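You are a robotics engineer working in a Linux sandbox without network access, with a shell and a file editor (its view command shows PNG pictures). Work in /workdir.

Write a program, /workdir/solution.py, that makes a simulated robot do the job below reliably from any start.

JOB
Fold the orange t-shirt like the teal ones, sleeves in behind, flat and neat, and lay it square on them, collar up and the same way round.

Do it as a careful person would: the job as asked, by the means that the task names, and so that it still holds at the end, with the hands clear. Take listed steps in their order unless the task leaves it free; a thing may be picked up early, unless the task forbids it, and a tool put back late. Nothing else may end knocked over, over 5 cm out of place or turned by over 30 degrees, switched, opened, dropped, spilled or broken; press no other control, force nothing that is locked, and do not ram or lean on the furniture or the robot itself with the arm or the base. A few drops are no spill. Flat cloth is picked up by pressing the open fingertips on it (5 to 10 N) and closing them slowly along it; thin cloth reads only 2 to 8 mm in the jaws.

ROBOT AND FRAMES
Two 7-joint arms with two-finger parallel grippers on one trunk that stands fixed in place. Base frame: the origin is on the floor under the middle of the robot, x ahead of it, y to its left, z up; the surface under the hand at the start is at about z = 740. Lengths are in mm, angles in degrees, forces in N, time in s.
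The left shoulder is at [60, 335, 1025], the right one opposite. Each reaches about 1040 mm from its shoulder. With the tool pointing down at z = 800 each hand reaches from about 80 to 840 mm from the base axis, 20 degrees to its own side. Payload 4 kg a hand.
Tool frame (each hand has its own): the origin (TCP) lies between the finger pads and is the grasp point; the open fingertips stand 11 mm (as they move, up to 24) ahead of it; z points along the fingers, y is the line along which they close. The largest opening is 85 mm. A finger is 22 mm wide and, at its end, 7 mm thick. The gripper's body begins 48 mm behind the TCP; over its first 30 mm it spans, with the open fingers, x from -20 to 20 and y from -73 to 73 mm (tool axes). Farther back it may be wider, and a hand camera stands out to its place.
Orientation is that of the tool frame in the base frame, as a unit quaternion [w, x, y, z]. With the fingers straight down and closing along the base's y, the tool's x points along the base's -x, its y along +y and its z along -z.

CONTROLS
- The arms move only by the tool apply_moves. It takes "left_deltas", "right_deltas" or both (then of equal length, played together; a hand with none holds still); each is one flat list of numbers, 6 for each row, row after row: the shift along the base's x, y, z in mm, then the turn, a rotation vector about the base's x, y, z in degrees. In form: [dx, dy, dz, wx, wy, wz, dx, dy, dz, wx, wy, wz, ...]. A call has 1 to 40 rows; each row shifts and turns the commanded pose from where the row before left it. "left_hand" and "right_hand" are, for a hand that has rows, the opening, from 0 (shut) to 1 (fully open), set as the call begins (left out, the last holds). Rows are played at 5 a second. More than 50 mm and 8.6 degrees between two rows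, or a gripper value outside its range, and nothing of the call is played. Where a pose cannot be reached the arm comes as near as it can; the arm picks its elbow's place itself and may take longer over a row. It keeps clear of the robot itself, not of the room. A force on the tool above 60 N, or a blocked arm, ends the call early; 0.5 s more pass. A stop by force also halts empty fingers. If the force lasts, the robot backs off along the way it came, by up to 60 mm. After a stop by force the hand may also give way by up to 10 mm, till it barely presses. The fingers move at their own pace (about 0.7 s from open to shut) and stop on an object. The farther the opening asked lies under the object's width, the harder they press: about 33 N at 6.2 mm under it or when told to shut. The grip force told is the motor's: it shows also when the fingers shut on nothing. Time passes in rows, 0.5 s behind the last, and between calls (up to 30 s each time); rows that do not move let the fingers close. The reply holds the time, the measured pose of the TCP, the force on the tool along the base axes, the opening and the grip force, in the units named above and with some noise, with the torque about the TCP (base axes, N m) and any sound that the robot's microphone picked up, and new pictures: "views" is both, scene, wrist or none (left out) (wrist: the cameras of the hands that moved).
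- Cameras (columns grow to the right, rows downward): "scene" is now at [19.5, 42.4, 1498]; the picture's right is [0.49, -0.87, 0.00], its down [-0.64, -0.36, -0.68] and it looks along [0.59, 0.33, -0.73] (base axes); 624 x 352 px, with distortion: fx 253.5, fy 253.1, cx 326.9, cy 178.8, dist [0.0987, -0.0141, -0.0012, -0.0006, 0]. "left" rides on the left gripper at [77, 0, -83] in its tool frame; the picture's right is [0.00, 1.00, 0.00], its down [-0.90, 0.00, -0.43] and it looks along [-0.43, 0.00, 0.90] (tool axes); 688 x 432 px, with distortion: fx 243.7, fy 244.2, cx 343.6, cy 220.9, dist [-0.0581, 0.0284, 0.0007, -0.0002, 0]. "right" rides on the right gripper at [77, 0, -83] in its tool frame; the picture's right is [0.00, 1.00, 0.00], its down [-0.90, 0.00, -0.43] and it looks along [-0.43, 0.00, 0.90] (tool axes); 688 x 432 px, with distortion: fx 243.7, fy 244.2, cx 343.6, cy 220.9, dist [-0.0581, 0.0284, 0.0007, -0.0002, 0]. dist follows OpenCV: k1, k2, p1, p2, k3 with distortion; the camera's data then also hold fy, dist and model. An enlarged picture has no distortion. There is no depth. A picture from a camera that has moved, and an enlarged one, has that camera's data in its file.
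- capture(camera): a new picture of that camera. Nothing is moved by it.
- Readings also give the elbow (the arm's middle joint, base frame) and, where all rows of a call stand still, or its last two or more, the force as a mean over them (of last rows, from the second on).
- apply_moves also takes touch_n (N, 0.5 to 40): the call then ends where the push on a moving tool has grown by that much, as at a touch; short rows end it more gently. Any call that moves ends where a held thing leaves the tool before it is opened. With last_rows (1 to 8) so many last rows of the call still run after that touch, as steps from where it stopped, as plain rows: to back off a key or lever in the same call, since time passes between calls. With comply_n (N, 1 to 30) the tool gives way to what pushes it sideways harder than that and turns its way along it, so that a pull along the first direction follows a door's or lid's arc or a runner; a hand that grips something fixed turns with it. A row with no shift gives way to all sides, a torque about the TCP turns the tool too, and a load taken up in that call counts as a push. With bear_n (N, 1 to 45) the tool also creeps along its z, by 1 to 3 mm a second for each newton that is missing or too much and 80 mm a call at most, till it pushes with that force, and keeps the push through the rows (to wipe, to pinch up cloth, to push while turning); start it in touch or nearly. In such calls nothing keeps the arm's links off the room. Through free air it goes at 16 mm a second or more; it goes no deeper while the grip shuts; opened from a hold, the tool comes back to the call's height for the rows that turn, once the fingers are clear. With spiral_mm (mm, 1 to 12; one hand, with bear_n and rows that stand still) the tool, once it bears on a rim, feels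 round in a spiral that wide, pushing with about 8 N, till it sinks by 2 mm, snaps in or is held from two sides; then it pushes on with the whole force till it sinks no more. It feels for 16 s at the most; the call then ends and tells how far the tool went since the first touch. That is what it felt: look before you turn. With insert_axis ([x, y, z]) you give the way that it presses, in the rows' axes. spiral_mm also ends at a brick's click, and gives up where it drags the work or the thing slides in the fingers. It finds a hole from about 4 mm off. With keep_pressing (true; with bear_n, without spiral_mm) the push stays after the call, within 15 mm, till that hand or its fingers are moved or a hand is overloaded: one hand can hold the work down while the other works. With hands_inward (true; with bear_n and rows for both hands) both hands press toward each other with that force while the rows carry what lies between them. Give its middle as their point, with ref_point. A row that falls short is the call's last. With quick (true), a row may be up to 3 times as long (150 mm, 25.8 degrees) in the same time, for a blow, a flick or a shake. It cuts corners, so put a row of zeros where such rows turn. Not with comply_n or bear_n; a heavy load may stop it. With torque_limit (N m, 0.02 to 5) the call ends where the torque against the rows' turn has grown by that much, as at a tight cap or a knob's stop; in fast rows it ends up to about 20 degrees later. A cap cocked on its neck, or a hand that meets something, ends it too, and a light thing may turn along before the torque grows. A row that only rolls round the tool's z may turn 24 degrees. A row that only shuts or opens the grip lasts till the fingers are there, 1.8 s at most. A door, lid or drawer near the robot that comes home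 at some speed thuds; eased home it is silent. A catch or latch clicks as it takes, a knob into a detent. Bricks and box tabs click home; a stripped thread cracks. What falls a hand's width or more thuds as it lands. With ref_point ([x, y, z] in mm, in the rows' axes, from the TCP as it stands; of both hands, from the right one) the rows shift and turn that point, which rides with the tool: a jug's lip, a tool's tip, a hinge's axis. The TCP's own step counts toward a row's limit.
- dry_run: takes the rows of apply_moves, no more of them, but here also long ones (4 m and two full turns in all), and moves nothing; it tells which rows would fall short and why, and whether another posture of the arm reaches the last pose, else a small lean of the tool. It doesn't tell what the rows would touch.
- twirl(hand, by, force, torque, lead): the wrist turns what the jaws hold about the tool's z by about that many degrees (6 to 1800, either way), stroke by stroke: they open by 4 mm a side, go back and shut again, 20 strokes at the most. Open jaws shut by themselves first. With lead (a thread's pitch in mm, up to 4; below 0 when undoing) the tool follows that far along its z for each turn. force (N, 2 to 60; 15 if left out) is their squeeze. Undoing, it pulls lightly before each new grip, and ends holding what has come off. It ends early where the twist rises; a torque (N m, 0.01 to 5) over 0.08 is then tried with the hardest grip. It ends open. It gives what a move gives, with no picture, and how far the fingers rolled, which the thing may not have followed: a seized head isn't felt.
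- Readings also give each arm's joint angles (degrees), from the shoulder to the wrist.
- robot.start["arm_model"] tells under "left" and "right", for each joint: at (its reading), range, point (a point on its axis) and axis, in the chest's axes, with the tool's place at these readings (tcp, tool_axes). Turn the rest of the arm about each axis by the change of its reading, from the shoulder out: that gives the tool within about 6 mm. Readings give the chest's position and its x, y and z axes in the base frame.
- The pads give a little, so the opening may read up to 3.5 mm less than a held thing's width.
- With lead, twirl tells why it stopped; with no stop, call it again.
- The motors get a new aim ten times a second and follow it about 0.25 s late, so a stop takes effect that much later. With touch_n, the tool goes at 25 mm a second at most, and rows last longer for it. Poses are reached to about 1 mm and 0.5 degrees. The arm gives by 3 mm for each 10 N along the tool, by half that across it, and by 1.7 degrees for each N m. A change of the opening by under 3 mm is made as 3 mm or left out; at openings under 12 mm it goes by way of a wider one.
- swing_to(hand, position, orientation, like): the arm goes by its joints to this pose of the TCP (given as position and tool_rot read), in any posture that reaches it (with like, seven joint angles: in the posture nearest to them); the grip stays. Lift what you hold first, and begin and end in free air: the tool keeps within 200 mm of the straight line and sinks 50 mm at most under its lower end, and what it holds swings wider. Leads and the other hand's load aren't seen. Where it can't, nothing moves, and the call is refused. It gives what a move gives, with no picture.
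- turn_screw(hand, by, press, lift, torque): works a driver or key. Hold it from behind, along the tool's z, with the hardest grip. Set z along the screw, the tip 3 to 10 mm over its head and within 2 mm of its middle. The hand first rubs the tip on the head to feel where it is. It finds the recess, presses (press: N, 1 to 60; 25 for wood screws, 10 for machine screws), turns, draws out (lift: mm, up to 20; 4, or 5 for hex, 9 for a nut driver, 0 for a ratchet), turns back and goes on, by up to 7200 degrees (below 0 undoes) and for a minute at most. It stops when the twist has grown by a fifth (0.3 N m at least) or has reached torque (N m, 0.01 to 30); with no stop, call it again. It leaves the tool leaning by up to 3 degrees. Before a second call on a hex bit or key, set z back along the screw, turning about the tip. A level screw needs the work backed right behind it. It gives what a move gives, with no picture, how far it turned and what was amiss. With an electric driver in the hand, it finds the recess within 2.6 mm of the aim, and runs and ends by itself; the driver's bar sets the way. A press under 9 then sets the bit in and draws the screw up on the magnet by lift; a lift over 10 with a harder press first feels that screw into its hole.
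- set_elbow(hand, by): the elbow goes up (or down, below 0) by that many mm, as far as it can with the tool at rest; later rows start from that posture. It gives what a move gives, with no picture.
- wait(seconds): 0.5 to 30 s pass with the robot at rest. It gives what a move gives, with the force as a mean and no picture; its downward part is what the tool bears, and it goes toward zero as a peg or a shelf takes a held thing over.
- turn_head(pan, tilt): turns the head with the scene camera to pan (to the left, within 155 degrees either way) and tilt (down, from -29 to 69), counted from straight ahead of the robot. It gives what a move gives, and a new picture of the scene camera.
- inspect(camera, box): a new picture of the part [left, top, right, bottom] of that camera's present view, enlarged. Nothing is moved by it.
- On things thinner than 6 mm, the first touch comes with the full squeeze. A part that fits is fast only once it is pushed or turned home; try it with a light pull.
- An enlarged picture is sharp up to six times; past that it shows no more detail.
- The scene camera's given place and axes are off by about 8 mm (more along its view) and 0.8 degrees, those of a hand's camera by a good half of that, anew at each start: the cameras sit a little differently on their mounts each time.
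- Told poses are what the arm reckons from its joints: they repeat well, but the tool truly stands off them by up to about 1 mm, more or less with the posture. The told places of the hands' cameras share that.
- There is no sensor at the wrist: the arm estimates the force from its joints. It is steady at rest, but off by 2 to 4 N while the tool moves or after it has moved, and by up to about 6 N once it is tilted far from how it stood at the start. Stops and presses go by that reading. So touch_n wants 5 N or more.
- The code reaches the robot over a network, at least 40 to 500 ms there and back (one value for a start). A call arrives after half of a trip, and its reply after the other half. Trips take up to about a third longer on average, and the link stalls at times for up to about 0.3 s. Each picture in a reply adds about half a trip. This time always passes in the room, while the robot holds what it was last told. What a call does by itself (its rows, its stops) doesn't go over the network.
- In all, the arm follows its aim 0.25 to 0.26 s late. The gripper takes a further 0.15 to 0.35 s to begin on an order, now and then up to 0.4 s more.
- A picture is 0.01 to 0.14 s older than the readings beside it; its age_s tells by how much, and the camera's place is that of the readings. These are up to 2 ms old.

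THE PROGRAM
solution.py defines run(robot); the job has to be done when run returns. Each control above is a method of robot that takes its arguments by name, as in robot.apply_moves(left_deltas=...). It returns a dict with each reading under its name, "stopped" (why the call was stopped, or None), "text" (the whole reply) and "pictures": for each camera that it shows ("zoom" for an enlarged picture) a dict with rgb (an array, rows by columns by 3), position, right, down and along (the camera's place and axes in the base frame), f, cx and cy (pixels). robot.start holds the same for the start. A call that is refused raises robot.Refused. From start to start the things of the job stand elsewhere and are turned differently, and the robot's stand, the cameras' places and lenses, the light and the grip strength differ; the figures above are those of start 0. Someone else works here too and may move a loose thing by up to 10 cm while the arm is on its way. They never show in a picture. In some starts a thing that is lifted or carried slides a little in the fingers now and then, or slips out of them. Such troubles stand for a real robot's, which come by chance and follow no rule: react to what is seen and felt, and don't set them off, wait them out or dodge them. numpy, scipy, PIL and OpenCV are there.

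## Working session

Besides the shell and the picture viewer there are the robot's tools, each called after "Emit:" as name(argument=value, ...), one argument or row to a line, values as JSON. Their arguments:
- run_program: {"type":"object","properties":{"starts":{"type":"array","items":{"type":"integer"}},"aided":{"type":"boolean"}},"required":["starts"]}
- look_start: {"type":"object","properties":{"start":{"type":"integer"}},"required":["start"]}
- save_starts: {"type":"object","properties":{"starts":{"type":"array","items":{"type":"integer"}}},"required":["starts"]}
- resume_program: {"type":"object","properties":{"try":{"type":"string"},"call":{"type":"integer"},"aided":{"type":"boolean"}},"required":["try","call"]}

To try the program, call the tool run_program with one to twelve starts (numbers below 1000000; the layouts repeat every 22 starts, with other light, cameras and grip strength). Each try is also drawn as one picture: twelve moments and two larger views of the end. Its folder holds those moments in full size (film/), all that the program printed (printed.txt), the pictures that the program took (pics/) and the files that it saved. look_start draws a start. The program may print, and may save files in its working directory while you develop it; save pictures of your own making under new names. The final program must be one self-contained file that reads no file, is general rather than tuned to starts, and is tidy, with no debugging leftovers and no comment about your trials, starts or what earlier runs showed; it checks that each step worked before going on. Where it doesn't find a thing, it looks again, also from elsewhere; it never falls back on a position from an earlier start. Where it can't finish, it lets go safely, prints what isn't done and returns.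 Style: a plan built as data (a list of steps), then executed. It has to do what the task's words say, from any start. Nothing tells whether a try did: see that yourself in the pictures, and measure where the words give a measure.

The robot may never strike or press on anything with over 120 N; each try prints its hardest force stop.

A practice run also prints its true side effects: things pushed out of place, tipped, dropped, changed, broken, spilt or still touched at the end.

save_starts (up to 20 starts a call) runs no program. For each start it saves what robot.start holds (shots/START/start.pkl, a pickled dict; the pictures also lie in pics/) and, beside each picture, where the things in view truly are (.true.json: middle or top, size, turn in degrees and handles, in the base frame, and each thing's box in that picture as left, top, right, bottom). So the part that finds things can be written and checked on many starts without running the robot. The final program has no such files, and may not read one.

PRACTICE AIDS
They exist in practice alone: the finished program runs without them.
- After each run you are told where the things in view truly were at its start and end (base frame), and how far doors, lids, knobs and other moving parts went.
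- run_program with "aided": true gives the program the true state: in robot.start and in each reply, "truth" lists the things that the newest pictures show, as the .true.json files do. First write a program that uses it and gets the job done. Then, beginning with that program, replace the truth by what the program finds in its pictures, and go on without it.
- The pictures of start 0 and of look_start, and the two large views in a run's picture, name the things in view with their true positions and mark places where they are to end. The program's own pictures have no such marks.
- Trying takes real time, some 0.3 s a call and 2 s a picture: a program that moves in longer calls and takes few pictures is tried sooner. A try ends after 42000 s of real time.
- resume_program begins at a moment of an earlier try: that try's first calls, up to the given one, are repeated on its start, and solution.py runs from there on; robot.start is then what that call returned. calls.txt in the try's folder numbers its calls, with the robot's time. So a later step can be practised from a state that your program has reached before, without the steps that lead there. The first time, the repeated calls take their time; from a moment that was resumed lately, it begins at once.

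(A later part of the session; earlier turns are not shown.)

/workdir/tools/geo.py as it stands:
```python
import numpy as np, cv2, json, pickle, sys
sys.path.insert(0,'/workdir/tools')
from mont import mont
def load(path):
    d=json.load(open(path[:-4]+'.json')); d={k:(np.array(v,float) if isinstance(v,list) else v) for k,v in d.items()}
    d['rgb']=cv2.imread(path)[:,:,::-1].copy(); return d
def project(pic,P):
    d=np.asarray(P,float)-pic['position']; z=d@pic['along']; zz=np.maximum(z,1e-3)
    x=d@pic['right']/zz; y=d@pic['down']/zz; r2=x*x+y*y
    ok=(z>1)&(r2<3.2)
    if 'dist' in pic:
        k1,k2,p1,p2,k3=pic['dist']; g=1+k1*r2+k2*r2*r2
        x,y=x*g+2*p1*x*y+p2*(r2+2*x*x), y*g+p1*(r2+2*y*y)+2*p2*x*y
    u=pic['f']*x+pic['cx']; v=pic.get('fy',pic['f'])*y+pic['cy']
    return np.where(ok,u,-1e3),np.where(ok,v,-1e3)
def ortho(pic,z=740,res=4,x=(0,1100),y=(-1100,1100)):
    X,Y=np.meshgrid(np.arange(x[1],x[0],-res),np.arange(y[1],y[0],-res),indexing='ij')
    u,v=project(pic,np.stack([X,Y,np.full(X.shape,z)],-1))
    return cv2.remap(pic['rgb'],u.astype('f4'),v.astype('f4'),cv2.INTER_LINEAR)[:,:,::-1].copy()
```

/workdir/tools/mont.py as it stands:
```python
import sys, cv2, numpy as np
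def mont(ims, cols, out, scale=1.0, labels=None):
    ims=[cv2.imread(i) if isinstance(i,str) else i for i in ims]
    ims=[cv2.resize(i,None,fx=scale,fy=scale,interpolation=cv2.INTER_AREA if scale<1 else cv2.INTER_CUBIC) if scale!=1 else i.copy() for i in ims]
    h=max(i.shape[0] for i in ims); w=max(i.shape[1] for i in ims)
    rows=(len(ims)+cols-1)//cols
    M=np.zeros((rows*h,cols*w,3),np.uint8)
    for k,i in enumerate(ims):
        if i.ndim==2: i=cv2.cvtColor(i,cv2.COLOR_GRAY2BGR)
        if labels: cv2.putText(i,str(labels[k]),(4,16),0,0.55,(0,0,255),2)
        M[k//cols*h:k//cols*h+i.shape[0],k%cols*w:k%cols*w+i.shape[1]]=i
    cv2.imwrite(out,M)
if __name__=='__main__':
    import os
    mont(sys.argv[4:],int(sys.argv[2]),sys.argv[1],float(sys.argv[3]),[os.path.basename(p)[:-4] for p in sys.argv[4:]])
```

View /workdir/view/a.png

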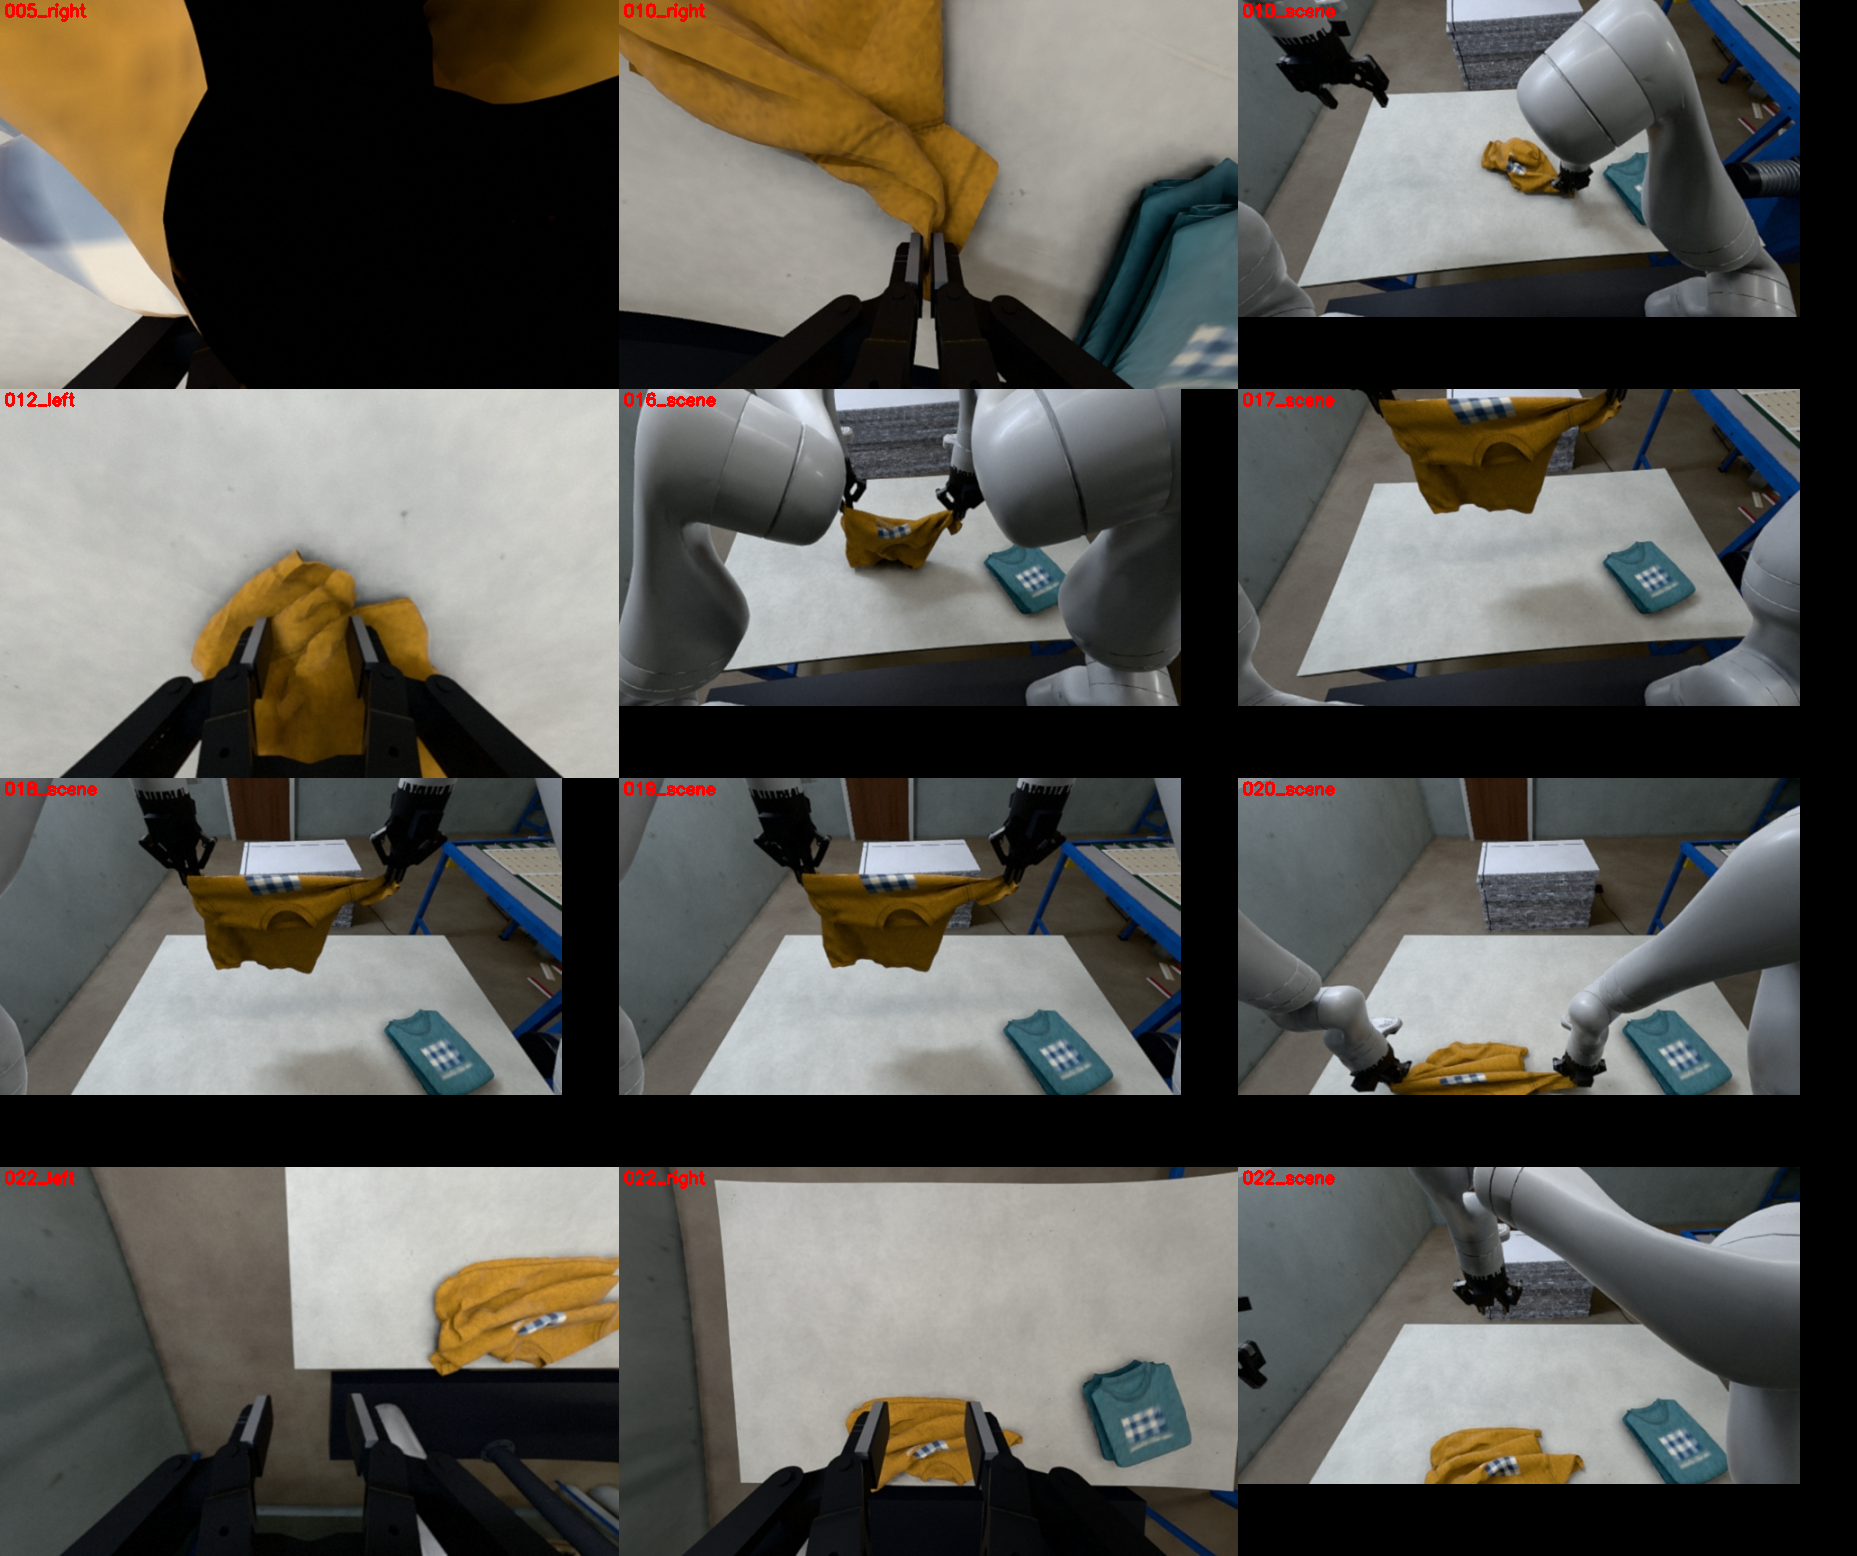

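View /workdir/view/b.png

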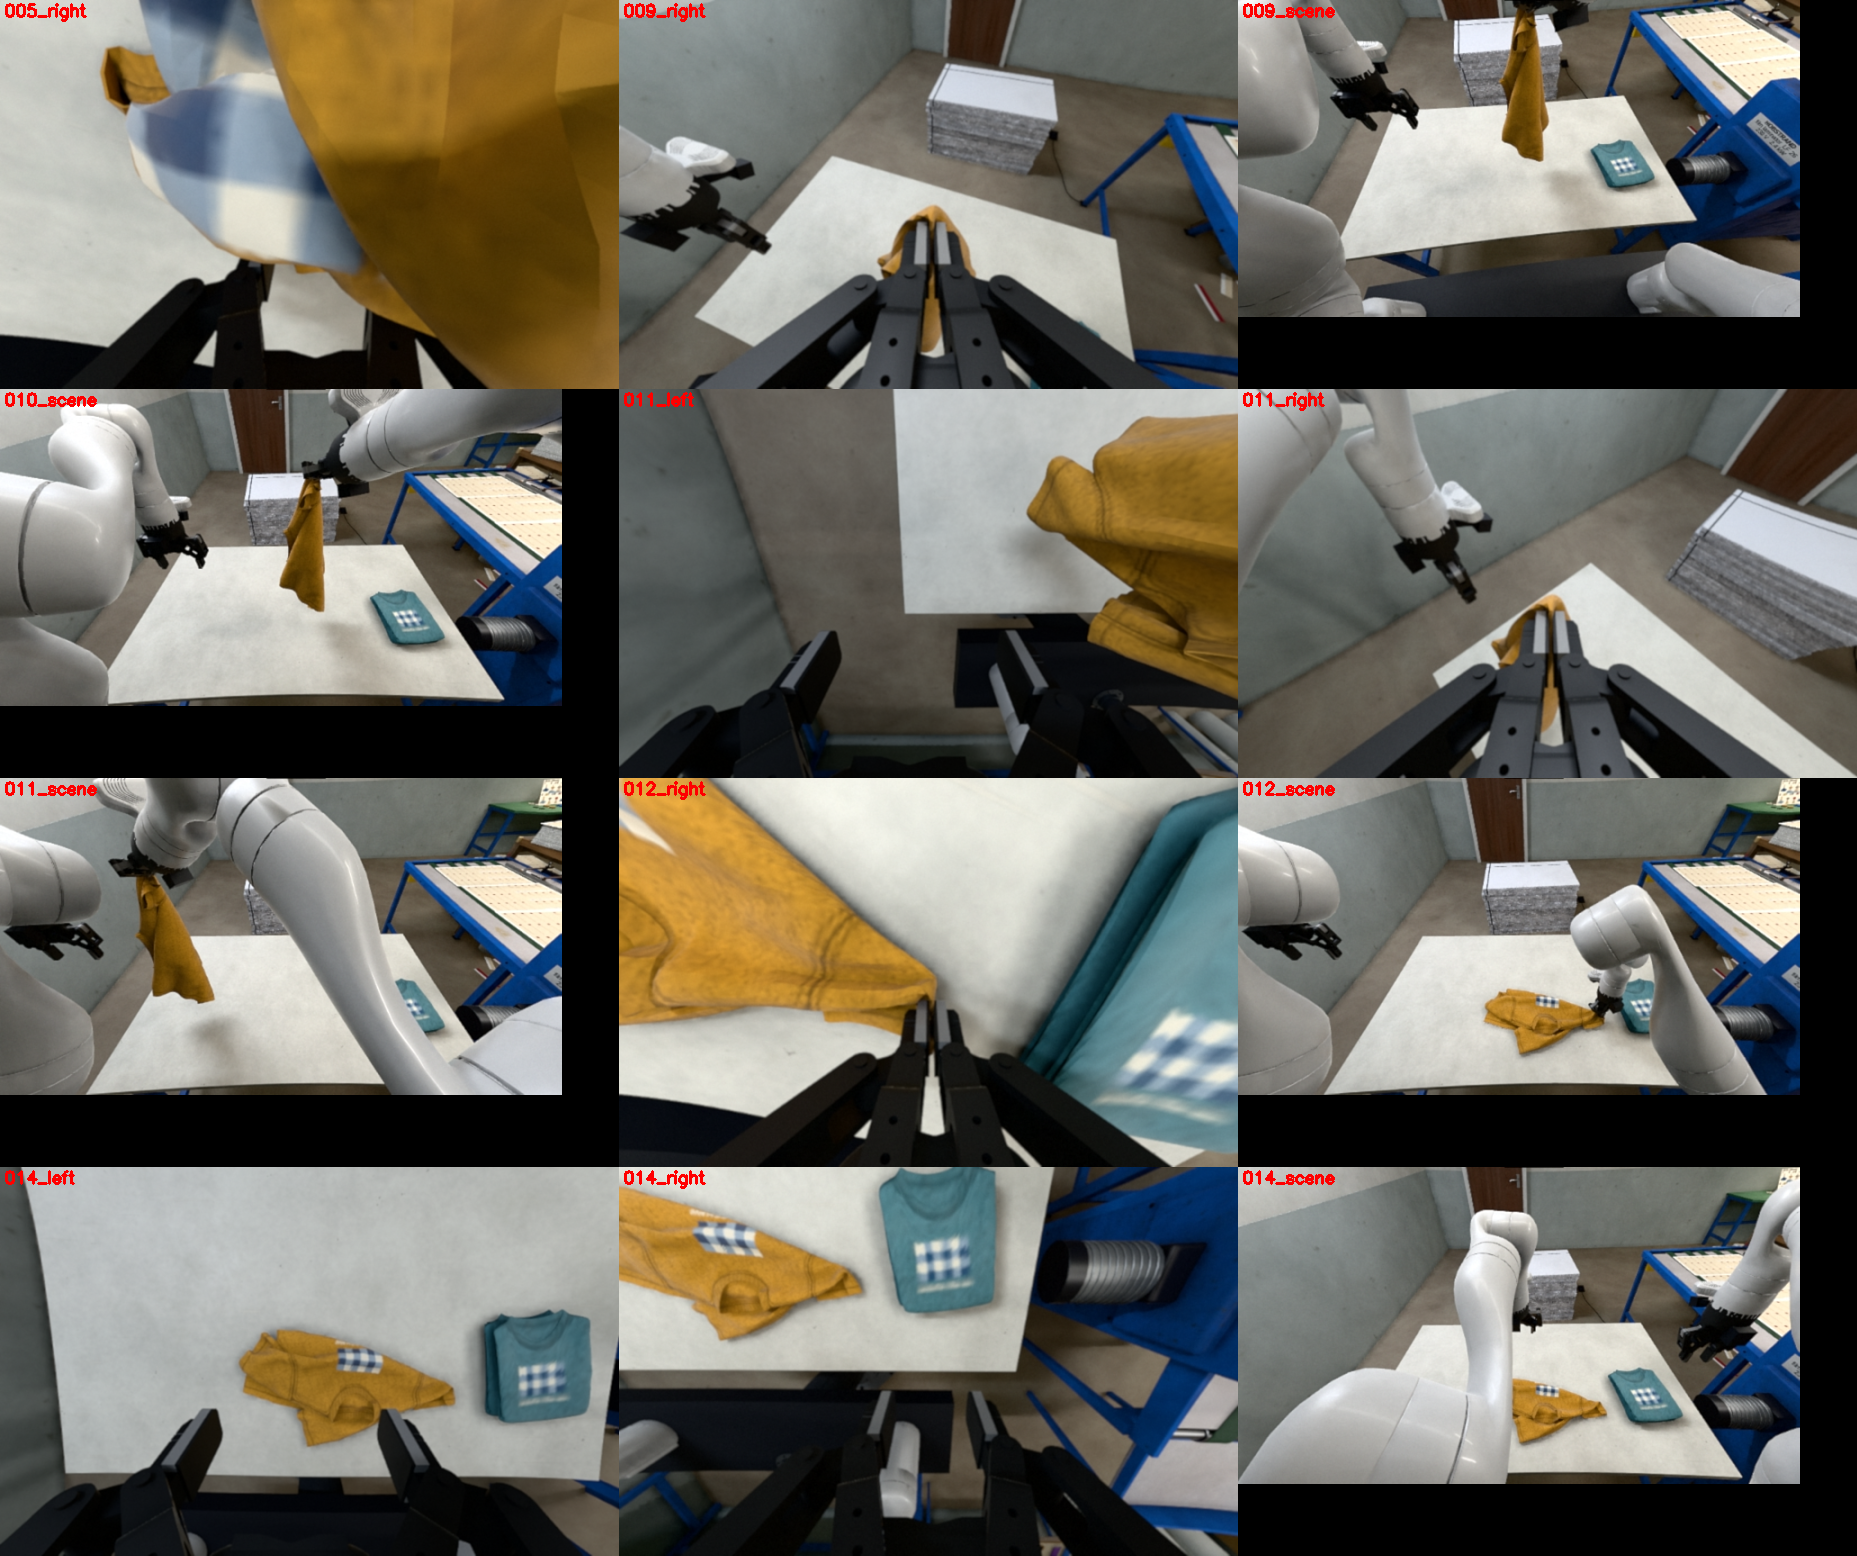

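```bash
cd /workdir && cat > tools/base1.py <<'E'
import numpy as np, time, cv2
from scipy.spatial.transform import Rotation as Rot
HANDS=('left','right')
SIDE={'left':1,'right':-1}
SHOULDER={h:np.array([60.,335*SIDE[h],1025]) for h in HANDS}
UPPER,FORE,TOOL=421.,314.,310.
FLIP=Rot.from_quat([1,0,0,0])
def unit(a): a=np.radians(a); return np.array([np.cos(a),np.sin(a)])
def heading(v): return np.degrees(np.arctan2(v[1],v[0]))
def wrap(a,p=360): return (a+p/2)%p-p/2
def rot(q): return Rot.from_rotvec([q[5],-q[4],0],degrees=True)*Rot.from_euler('z',q[3],degrees=True)*FLIP
def chain(h,q):
    t=np.hypot(q[4],q[5]); z=np.r_[np.array(q[4:6])/max(t,1e-9)*np.sin(np.radians(t)),-np.cos(np.radians(t))]
    w=q[:3]-TOOL*z; d=w-SHOULDER[h]; r=np.linalg.norm(d); d=d/r
    up=np.array([0,0,1.])-d[2]*d; up/=np.linalg.norm(up)
    a=min((UPPER**2-FORE**2+r*r)/(2*r),UPPER)
    e=SHOULDER[h]+a*d+np.sqrt(UPPER**2-a*a)*up
    f=(w-e)/np.linalg.norm(w-e)
    return e,w,r,np.degrees(np.arccos(f@z))
def reach(h,q):
    e,w,r,j6=chain(h,q); return 265<r<705 and j6<106
def pose(h,p,yaw,tilt=None):
    p=np.array(p,float)
    if tilt is not None: return np.r_[p,yaw,tilt*unit(yaw)]
    u=unit(heading(p-SHOULDER[h]))
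    for t in range(0,91,3):
        q=np.r_[p,yaw,t*u]
        if reach(h,q): return q
    print('unreachable',h,p); return np.r_[p,yaw,0,0]
class Bot:
    def __init__(s,robot):
        s.r=robot; s.last=robot.start; s.t0=time.time(); s.o=None; s.log('start')
    def now(s,h):
        l=s.last; q=l[h+'_tool_rot']; R=Rot.from_quat(q[1:]+q[:1]); z=R.apply([0,0,1]); p=np.array(l[h+'_position'],float)
        lean=np.degrees(np.arccos(np.clip(-z[2],-1,1)))*unit(heading(z))
        yaw=heading((Rot.from_rotvec([-lean[1],lean[0],0],degrees=True)*R).apply([1,0,0]))
        g=heading(p-TOOL*z-l[h+'_elbow'])-SIDE[h]*l[h+'_joint angles'][6]
        return np.r_[p,g+wrap(yaw-g),lean]
    def log(s,tag):
        l=s.last
        print(f"[{time.time()-s.t0:.0f}s t={l.get('t')}] {tag} {l.get('stopped') or ''}", *[f"{h[0]}:{np.round(s.now(h)).astype(int).tolist()} F{np.round(l.get(h+'_contact_force')).astype(int).tolist()} w{l.get(h+'_gripper_width')} j3={l[h+'_joint angles'][2]:.0f}" for h in HANDS],*[f'{k[:12]}: {v}' for k,v in l.items() if len(k)>22 and 'allow' not in k])
        for t in l.get('truth') or []:
            if 'orange' in t['name']: s.o=t
    def path(s,tag='',step=48,quick=False,**kw):
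        ways={h:[s.now(h)]+[np.array(q,float) for q in kw.pop(h)] for h in HANDS if h in kw}
        rows={h:[] for h in ways}
        k=3 if quick else 1
        for i in range(1,len(next(iter(ways.values())))):
            n=max(1,*[int(np.ceil(max(np.linalg.norm((w[i]-w[i-1])[:3])/(step*k),np.linalg.norm((w[i]-w[i-1])[3:])/(8*k)))) for w in ways.values()])
            for h,w in ways.items():
                Q=np.linspace(w[i-1],w[i],n+1)
                rows[h]+=[np.r_[b[:3]-a[:3],(rot(b)*rot(a).inv()).as_rotvec(degrees=True)] for a,b in zip(Q,Q[1:])]
        if quick: kw['quick']=True
        n=len(next(iter(rows.values())))
        for i in range(0,n,40):
            s.last=s.r.apply_moves(**{h+'_deltas':np.ravel(r[i:i+40]).tolist() for h,r in rows.items()},**kw)
        s.log(tag); return s.last
    def still(s,hs,n=1,tag='',op=None,**kw):
        for h in hs:
            kw[h+'_deltas']=[0.]*6*n
            if op is not None: kw[h+'_hand']=op
        s.last=s.r.apply_moves(**kw); s.log(tag)
    def home(s,hs=HANDS):
        for h in hs:
            s.last=s.r.swing_to(hand=h,position=[450,400*SIDE[h],1100],orientation=[0,1,0,0],like=[0,10,0,80,0,90,0]); s.log('home')
    def pinch(s,op=.5,z=768,n=7,via=850,**qs):
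        s.path('down',**{h:[np.r_[q[:2],via,q[3:]],np.r_[q[:2],z+8,q[3:]],np.r_[q[:2],z,q[3:]]] for h,q in qs.items()},**{h+'_hand':op for h in qs})
        s.still(qs,tag='shut',op=0,bear_n=n)
    def look(s,h,c,z=1150,**kw):
        a=heading(np.array(c[:2])-SHOULDER[h][:2]); o=HANDS[h=='left']
        r=s.path('look',quick=True,step=35,**{h:[pose(h,np.r_[np.array(c[:2])-60*unit(a),z],a,20)],h+'_hand':1,o:[pose(o,[400,520*SIDE[o],1050],0)]},views='both',**kw)
        print('    ',s.o); return r['pictures'][h]
E
cat tools/base1.py - > solution.py <<'E'
def run(robot):
    b=Bot(robot)
    oc=np.array(b.o['own_corners'])
    R,L=oc[0][:2],oc[1][:2]
    b.path(left=[pose('left',[400,300,950],0)],right=[pose('right',[420,-60,950],0)])
    b.pinch(left=pose('left',np.r_[L+[8,-12],0+800],0),right=pose('right',np.r_[R+[8,12],800],0))
    b.path('lift',left=[pose('left',[550,260,1180],0),pose('left',[720,262,1150],0)],right=[pose('right',[550,10,1180],0),pose('right',[720,8,1150],0)],views='scene')
    b.path('lay',left=[pose('left',[520,262,900],0),pose('left',[380,262,790],0),pose('left',[330,262,775],0)],right=[pose('right',[520,8,900],0),pose('right',[380,8,790],0),pose('right',[330,8,775],0)],views='scene')
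    b.still(HANDS,op=.45,tag='open')
    b.path('up',left=[pose('left',[330,262,850],0)],right=[pose('right',[330,8,850],0)])
    b.look('left',b.o['centre'])
E
```

```text
(no output)
```

Emit:
resume_program(
  try="005_start2",
  call=19,
  aided=true,
)

```text
start 2: the program ran to its end; ended at 65 s after 8 calls; force stops 0; side effects: none; picture: runs/006_start2/film.png
truly, at the start (base frame, mm): orange t-shirt middle [522.0, 23.0, 775.0], its own corners (two of the hem, then the upper outer ends) [[534.0, -21.0, 743.0], [535.0, 20.0, 741.0], [587.0, 78.0, 741.0], [423.0, -10.0, 741.0]], the middle of its top edge [501.0, 74.0, 746.0], 21% lying open; folded teal t-shirt middle [393.0, -397.0, 771.0], turned -68.0 degrees; folded teal t-shirt middle [401.0, -389.0, 750.0], turned -71.0 degrees
truly, at the end (base frame, mm): orange t-shirt middle [483.0, 176.0, 747.0], its own corners (two of the hem, then the upper outer ends) [[325.0, 11.0, 755.0], [324.0, 265.0, 755.0], [500.0, 328.0, 741.0], [635.0, 2.0, 754.0]], the middle of its top edge [679.0, 203.0, 745.0], 74% lying open; folded teal t-shirt middle [393.0, -397.0, 771.0], turned -68.0 degrees; folded teal t-shirt middle [401.0, -389.0, 750.0], turned -71.0 degrees
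[0s t=40.6] start  l:[347, 509, 1098, 0, -1, 1] F[0, -1, 0] w42.9 j3=11 r:[496, 81, 1145, 0, 20, 0] F[-1, 2, 2] w42.5 j3=6
[5s t=43.5]   l:[400, 301, 950, 0, 0, 0] F[-1, -1, 0] w42.9 j3=-5 r:[420, -59, 950, 0, 0, 0] F[0, 1, 1] w42.5 j3=2
[25s t=46.2] down  l:[380, 238, 768, 0, 0, 0] F[1, 0, 0] w42.9 j3=-4 r:[420, -22, 768, 0, 0, 0] F[-2, 0, -1] w42.5 j3=1
[126s t=51.9] shut  l:[380, 238, 767, 0, 0, 0] F[-1, -1, 7] w6.3 j3=-4 r:[420, -20, 766, 0, 0, 0] F[-2, -1, 7] w1.9 j3=1
[195s t=55.7] lift  l:[721, 262, 1147, 0, 21, -2] F[-1, -1, -1] w4.4 j3=-4 r:[720, 6, 1146, 0, 29, 15] F[-1, 1, 1] w1.9 j3=3
[250s t=59.1] lay  l:[329, 262, 776, 0, 0, 0] F[0, -1, 1] w4.4 j3=-2 r:[330, 9, 775, 0, 0, 0] F[2, 0, 0] w1.9 j3=2
[273s t=60.8] open  l:[329, 262, 776, 0, 0, 0] F[0, 0, 0] w38.5 j3=-2 r:[330, 8, 775, 0, 0, 0] F[2, 1, 1] w38.1 j3=2
[287s t=61.8] up  l:[330, 262, 850, 0, 0, 0] F[0, 1, -1] w38.5 j3=-5 r:[329, 8, 850, 0, 0, 0] F[1, 0, -2] w38.1 j3=2
[295s t=64.9] look  l:[426, 197, 1150, -21, 19, -7] F[-2, 0, -1] w85.1 j3=-9 r:[401, -519, 1049, 0, 0, 0] F[0, 1, 0] w38.1 j3=28
     {'name': 'orange t-shirt', 'centre': [483.0, 176.0, 747.0], 'corners': [[310.0, 294.0, 751.0], [311.0, 2.0, 749.0], [632.0, -2.0, 761.0], [629.0, 295.0, 750.0]], 'top_z': 772.0, 'own_corners': [[325.0, 11.0, 755.0], [324.0, 265.0, 755.0], [500.0, 328.0, 741.0], [635.0, 2.0, 754.0]], 'lies_open': 0.74, 'neck': [679.0, 203.0, 745.0]}
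```

```bash
cd /workdir; ls runs/006_start2/pics; cat runs/006_start2/calls.txt | tail -10; python3 tools/mont.py view/a.png 2 1 $(ls runs/006_start2/pics/*.png | tail -5 | grep -v right)
```

```text
026_left.json
026_left.png
026_right.json
026_right.png
026_scene.json
026_scene.png
032_scene.json
032_scene.png
033_scene.json
033_scene.png
036_left.json
036_left.png
036_right.json
036_right.png
036_scene.json
036_scene.png
18 37.7 s apply_moves
19 40.6 s apply_moves
20 43.5 s apply_moves
21 46.2 s apply_moves
22 51.9 s apply_moves
23 55.7 s apply_moves
24 59.1 s apply_moves
25 60.8 s apply_moves
26 61.8 s apply_moves
27 64.9 s apply_moves
```

View /workdir/view/a.png

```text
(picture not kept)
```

```bash
cd /workdir; python3 -c "
import sys; sys.path.insert(0,'tools')
from geo import *
a=ortho(load('runs/006_start2/pics/036_left.png'),745,0.7,(250,750),(-120,420))
b=ortho(load('runs/004_start2/pics/003_zoom.png'),780,0.5,(220,570),(-580,-220))
mont([a,b],2,'view/a.png')"
```

```text
(no output)
```

View /workdir/view/a.png

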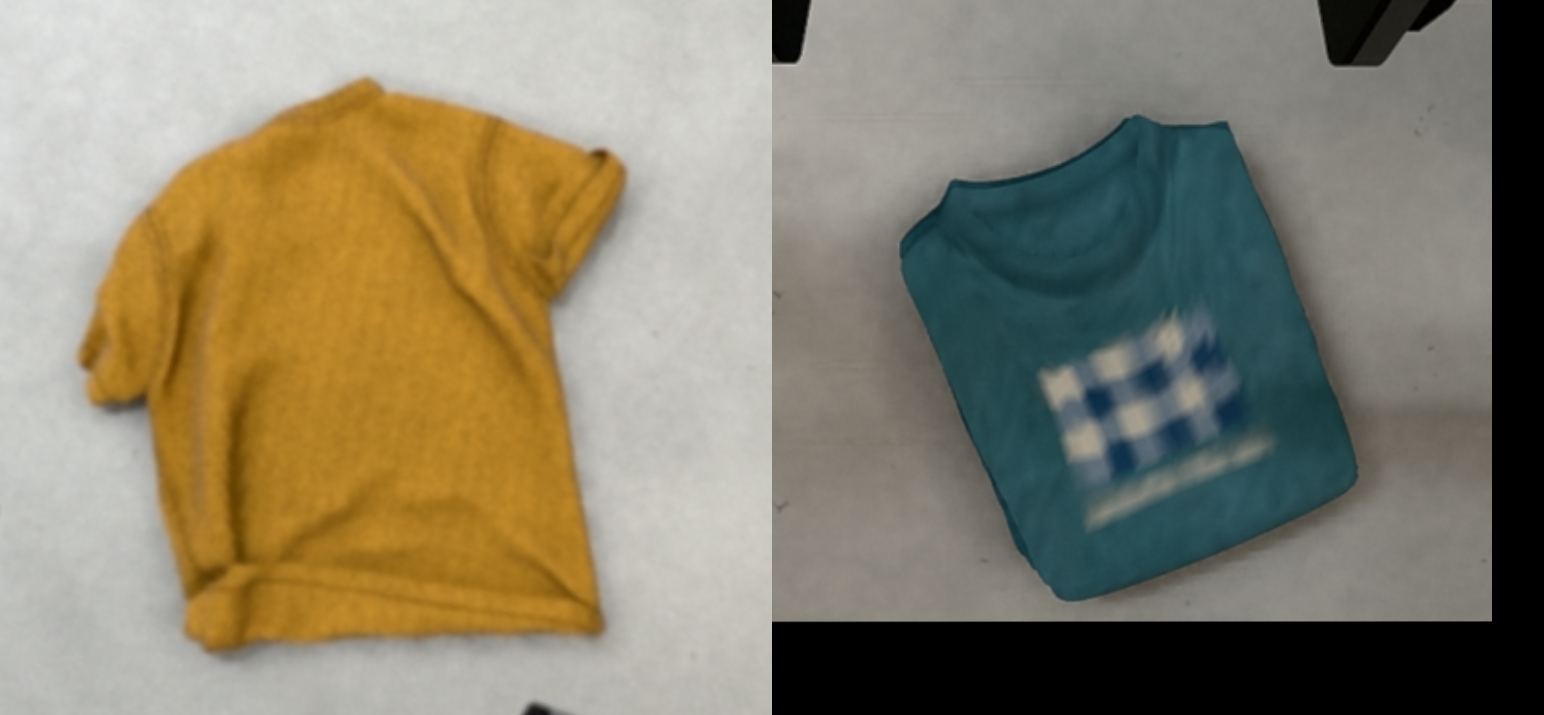

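```bash
cd /workdir && cat tools/base1.py - > solution.py <<'E'
def run(robot):
    b=Bot(robot)
    L,R=np.array([600,298.]),np.array([653,76.])
    b.path(quick=True,step=35,left=[pose('left',np.r_[L,900],-55)],right=[pose('right',np.r_[R,900],-100)],left_hand=.4,right_hand=.4)
    b.pinch(op=.4,z=766,left=pose('left',np.r_[L,800],-55,0),right=pose('right',np.r_[R,800],-100,0))
    def two(c,z,a,w=244):
        n=unit(a+90)*w/2; c=np.array(c)
        return pose('left',np.r_[c+n,z],a-90),pose('right',np.r_[c-n,z],a-90)
    def go(tag,ws,**kw): b.path(tag,left=[w[0] for w in ws],right=[w[1] for w in ws],**kw); print('    ',b.o)
    go('lift',[two((480,100),1220,10)],views='scene')
    go('turn',[two((500,-190),1190,90)],views='scene')
    go('lay',[two((500,170),810,90),two((500,270),775,90)],views='scene')
    b.still(HANDS,op=.4,tag='open')
    go('up',[two((500,280),850,90)])
    b.look('left',b.o['centre'])
    oc=np.array(b.o['own_corners'])[:,:2]; nk=np.array(b.o['neck'][:2]); hm=oc[:2].mean(0)
    u=(nk-hm)/np.linalg.norm(nk-hm); n=np.array([u[1],-u[0]]); yaw=heading(n)
    for s in(-1,1):
        hem=max(oc[:2],key=lambda p:s*p@n)-s*n*14+u*16
        sl=max(oc[2:],key=lambda p:s*p@n)-s*n*25-u*15
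        b.path(quick=True,step=35,left=[pose('left',np.r_[sl,880],yaw)],right=[pose('right',np.r_[hem,880],yaw)],left_hand=.4,right_hand=.4)
        b.pinch(op=.4,z=766,via=810,left=pose('left',np.r_[sl,800],yaw,0),right=pose('right',np.r_[hem,800],yaw,0))
        ways={}
        for h,p in(('left',sl),('right',hem)):
            d=s*(p-hm)@n-92
            ways[h]=[pose(h,np.r_[p-s*n*d*(1-np.cos(a)),770+12*a/np.pi+.7*d*np.sin(a)],yaw,0) for a in np.linspace(0,np.pi,11)[1:]]
        b.path('fold',**ways,views='both')
        b.still(HANDS,op=.4,tag='open')
        b.path('up',**{h:[w[-1]+[0,0,60,0,0,0]] for h,w in ways.items()})
        b.look('left',b.o['centre'],z=1080)
E
```

```text
(no output)
```

Emit:
resume_program(
  try="006_start2",
  call=27,
  aided=true,
)

```text
start 2: the program ran to its end; ended at 135 s after 23 calls; force stops 0; side effects: none; picture: runs/007_start2/film.png
truly, at the start (base frame, mm): orange t-shirt middle [522.0, 23.0, 775.0], its own corners (two of the hem, then the upper outer ends) [[534.0, -21.0, 743.0], [535.0, 20.0, 741.0], [587.0, 78.0, 741.0], [423.0, -10.0, 741.0]], the middle of its top edge [501.0, 74.0, 746.0], 21% lying open; folded teal t-shirt middle [393.0, -397.0, 771.0], turned -68.0 degrees; folded teal t-shirt middle [401.0, -389.0, 750.0], turned -71.0 degrees
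truly, at the end (base frame, mm): orange t-shirt middle [488.0, 124.0, 750.0], its own corners (two of the hem, then the upper outer ends) [[557.0, -84.0, 753.0], [416.0, -77.0, 751.0], [393.0, 182.0, 741.0], [574.0, 156.0, 773.0]], the middle of its top edge [497.0, 307.0, 742.0], 51% lying open; folded teal t-shirt middle [393.0, -397.0, 771.0], turned -68.0 degrees; folded teal t-shirt middle [401.0, -389.0, 750.0], turned -71.0 degrees
, [344.0, 207.0, 741.0], [653.0, 183.0, 757.0]], 'lies_open': 0.87, 'neck': [491.0, 301.0, 742.0]}
[281s t=98.8]   l:[369, 192, 880, -1, 0, 0] F[-1, -2, 0] w34.0 j3=6 r:[353, -66, 880, -1, 0, 0] F[-1, 1, 1] w34.4 j3=7
[296s t=101.1] down  l:[369, 192, 767, 0, 0, 0] F[0, -1, 2] w34.0 j3=3 r:[353, -63, 766, -1, 0, 0] F[0, 0, 0] w34.4 j3=5
[381s t=106.8] shut  l:[369, 190, 767, -1, 0, 0] F[-1, -4, 6] w4.4 j3=3 r:[353, -60, 766, 0, 0, 0] F[-1, 2, 7] w5.2 j3=4
[424s t=109.5] fold  l:[426, 190, 779, -1, 0, 0] F[0, -6, 0] w4.4 j3=4 r:[434, -65, 779, -1, 0, 0] F[-1, 3, 1] w5.2 j3=5
[454s t=111.7] open  l:[426, 192, 779, -1, 0, 0] F[0, 0, 1] w34.0 j3=4 r:[434, -65, 779, -1, 0, 0] F[0, -1, 0] w34.0 j3=5
[462s t=113.0] up  l:[427, 191, 842, -1, 0, 0] F[2, -2, 0] w34.4 j3=5 r:[436, -68, 842, -1, 0, 0] F[-1, 1, -1] w34.0 j3=6
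[467s t=115.7] look  l:[454, 155, 1080, -25, 18, -8] F[0, -2, 0] w85.1 j3=-1 r:[401, -520, 1050, 0, 0, 0] F[0, 0, 0] w34.0 j3=21
     {'name': 'orange t-shirt', 'centre': [509.0, 130.0, 747.0], 'corners': [[415.0, -75.0, 751.0], [640.0, -91.0, 748.0], [676.0, 237.0, 752.0], [400.0, 298.0, 749.0]], 'top_z': 774.0, 'own_corners': [[631.0, -92.0, 752.0], [415.0, -75.0, 751.0], [393.0, 182.0, 741.0], [653.0, 182.0, 757.0]], 'lies_open': 0.71, 'neck': [491.0, 301.0, 742.0]}
[470s t=118.8]   l:[628, 168, 880, -1, 0, 0] F[-1, 0, 0] w34.0 j3=6 r:[619, -77, 881, -1, 0, 0] F[1, 1, 0] w34.0 j3=10
[483s t=121.1] down  l:[628, 168, 766, -1, 0, 0] F[-1, -1, 3] w34.0 j3=5 r:[619, -76, 766, -1, 0, 0] F[0, 0, 2] w34.0 j3=9
[551s t=126.8] shut  l:[630, 166, 766, -1, 0, 0] F[-1, -2, 6] w5.9 j3=5 r:[619, -70, 766, 0, 1, 0] F[0, 4, 7] w3.3 j3=9
[587s t=129.5] fold  l:[533, 169, 777, 0, 0, 0] F[1, -4, 2] w5.5 j3=5 r:[536, -76, 777, -1, 0, 0] F[-1, 4, 1] w3.3 j3=8
[604s t=131.1] open  l:[533, 172, 777, 0, 0, 1] F[0, -2, 1] w34.4 j3=5 r:[537, -79, 777, -1, 0, 0] F[-1, 2, 0] w34.0 j3=9
[614s t=132.3] up  l:[535, 169, 842, -1, 0, 0] F[-1, 0, 0] w34.4 j3=5 r:[536, -74, 842, -1, 0, 0] F[0, 0, -1] w34.0 j3=9
[618s t=135.0] look  l:[435, 152, 1080, -26, 18, -9] F[-2, -1, -1] w85.1 j3=-2 r:[401, -521, 1050, 0, 0, 0] F[0, 0, 1] w34.0 j3=20
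     {'name': 'orange t-shirt', 'centre': [488.0, 124.0, 750.0], 'corners': [[416.0, -77.0, 751.0], [538.0, -97.0, 742.0], [590.0, 287.0, 750.0], [396.0, 293.0, 748.0]], 'top_z': 774.0, 'own_corners': [[557.0, -84.0, 753.0], [416.0, -77.0, 751.0], [393.0, 182.0, 741.0], [574.0, 156.0, 773.0]], 'lies_open': 0.51, 'neck': [497.0, 307.0, 742.0]}
```

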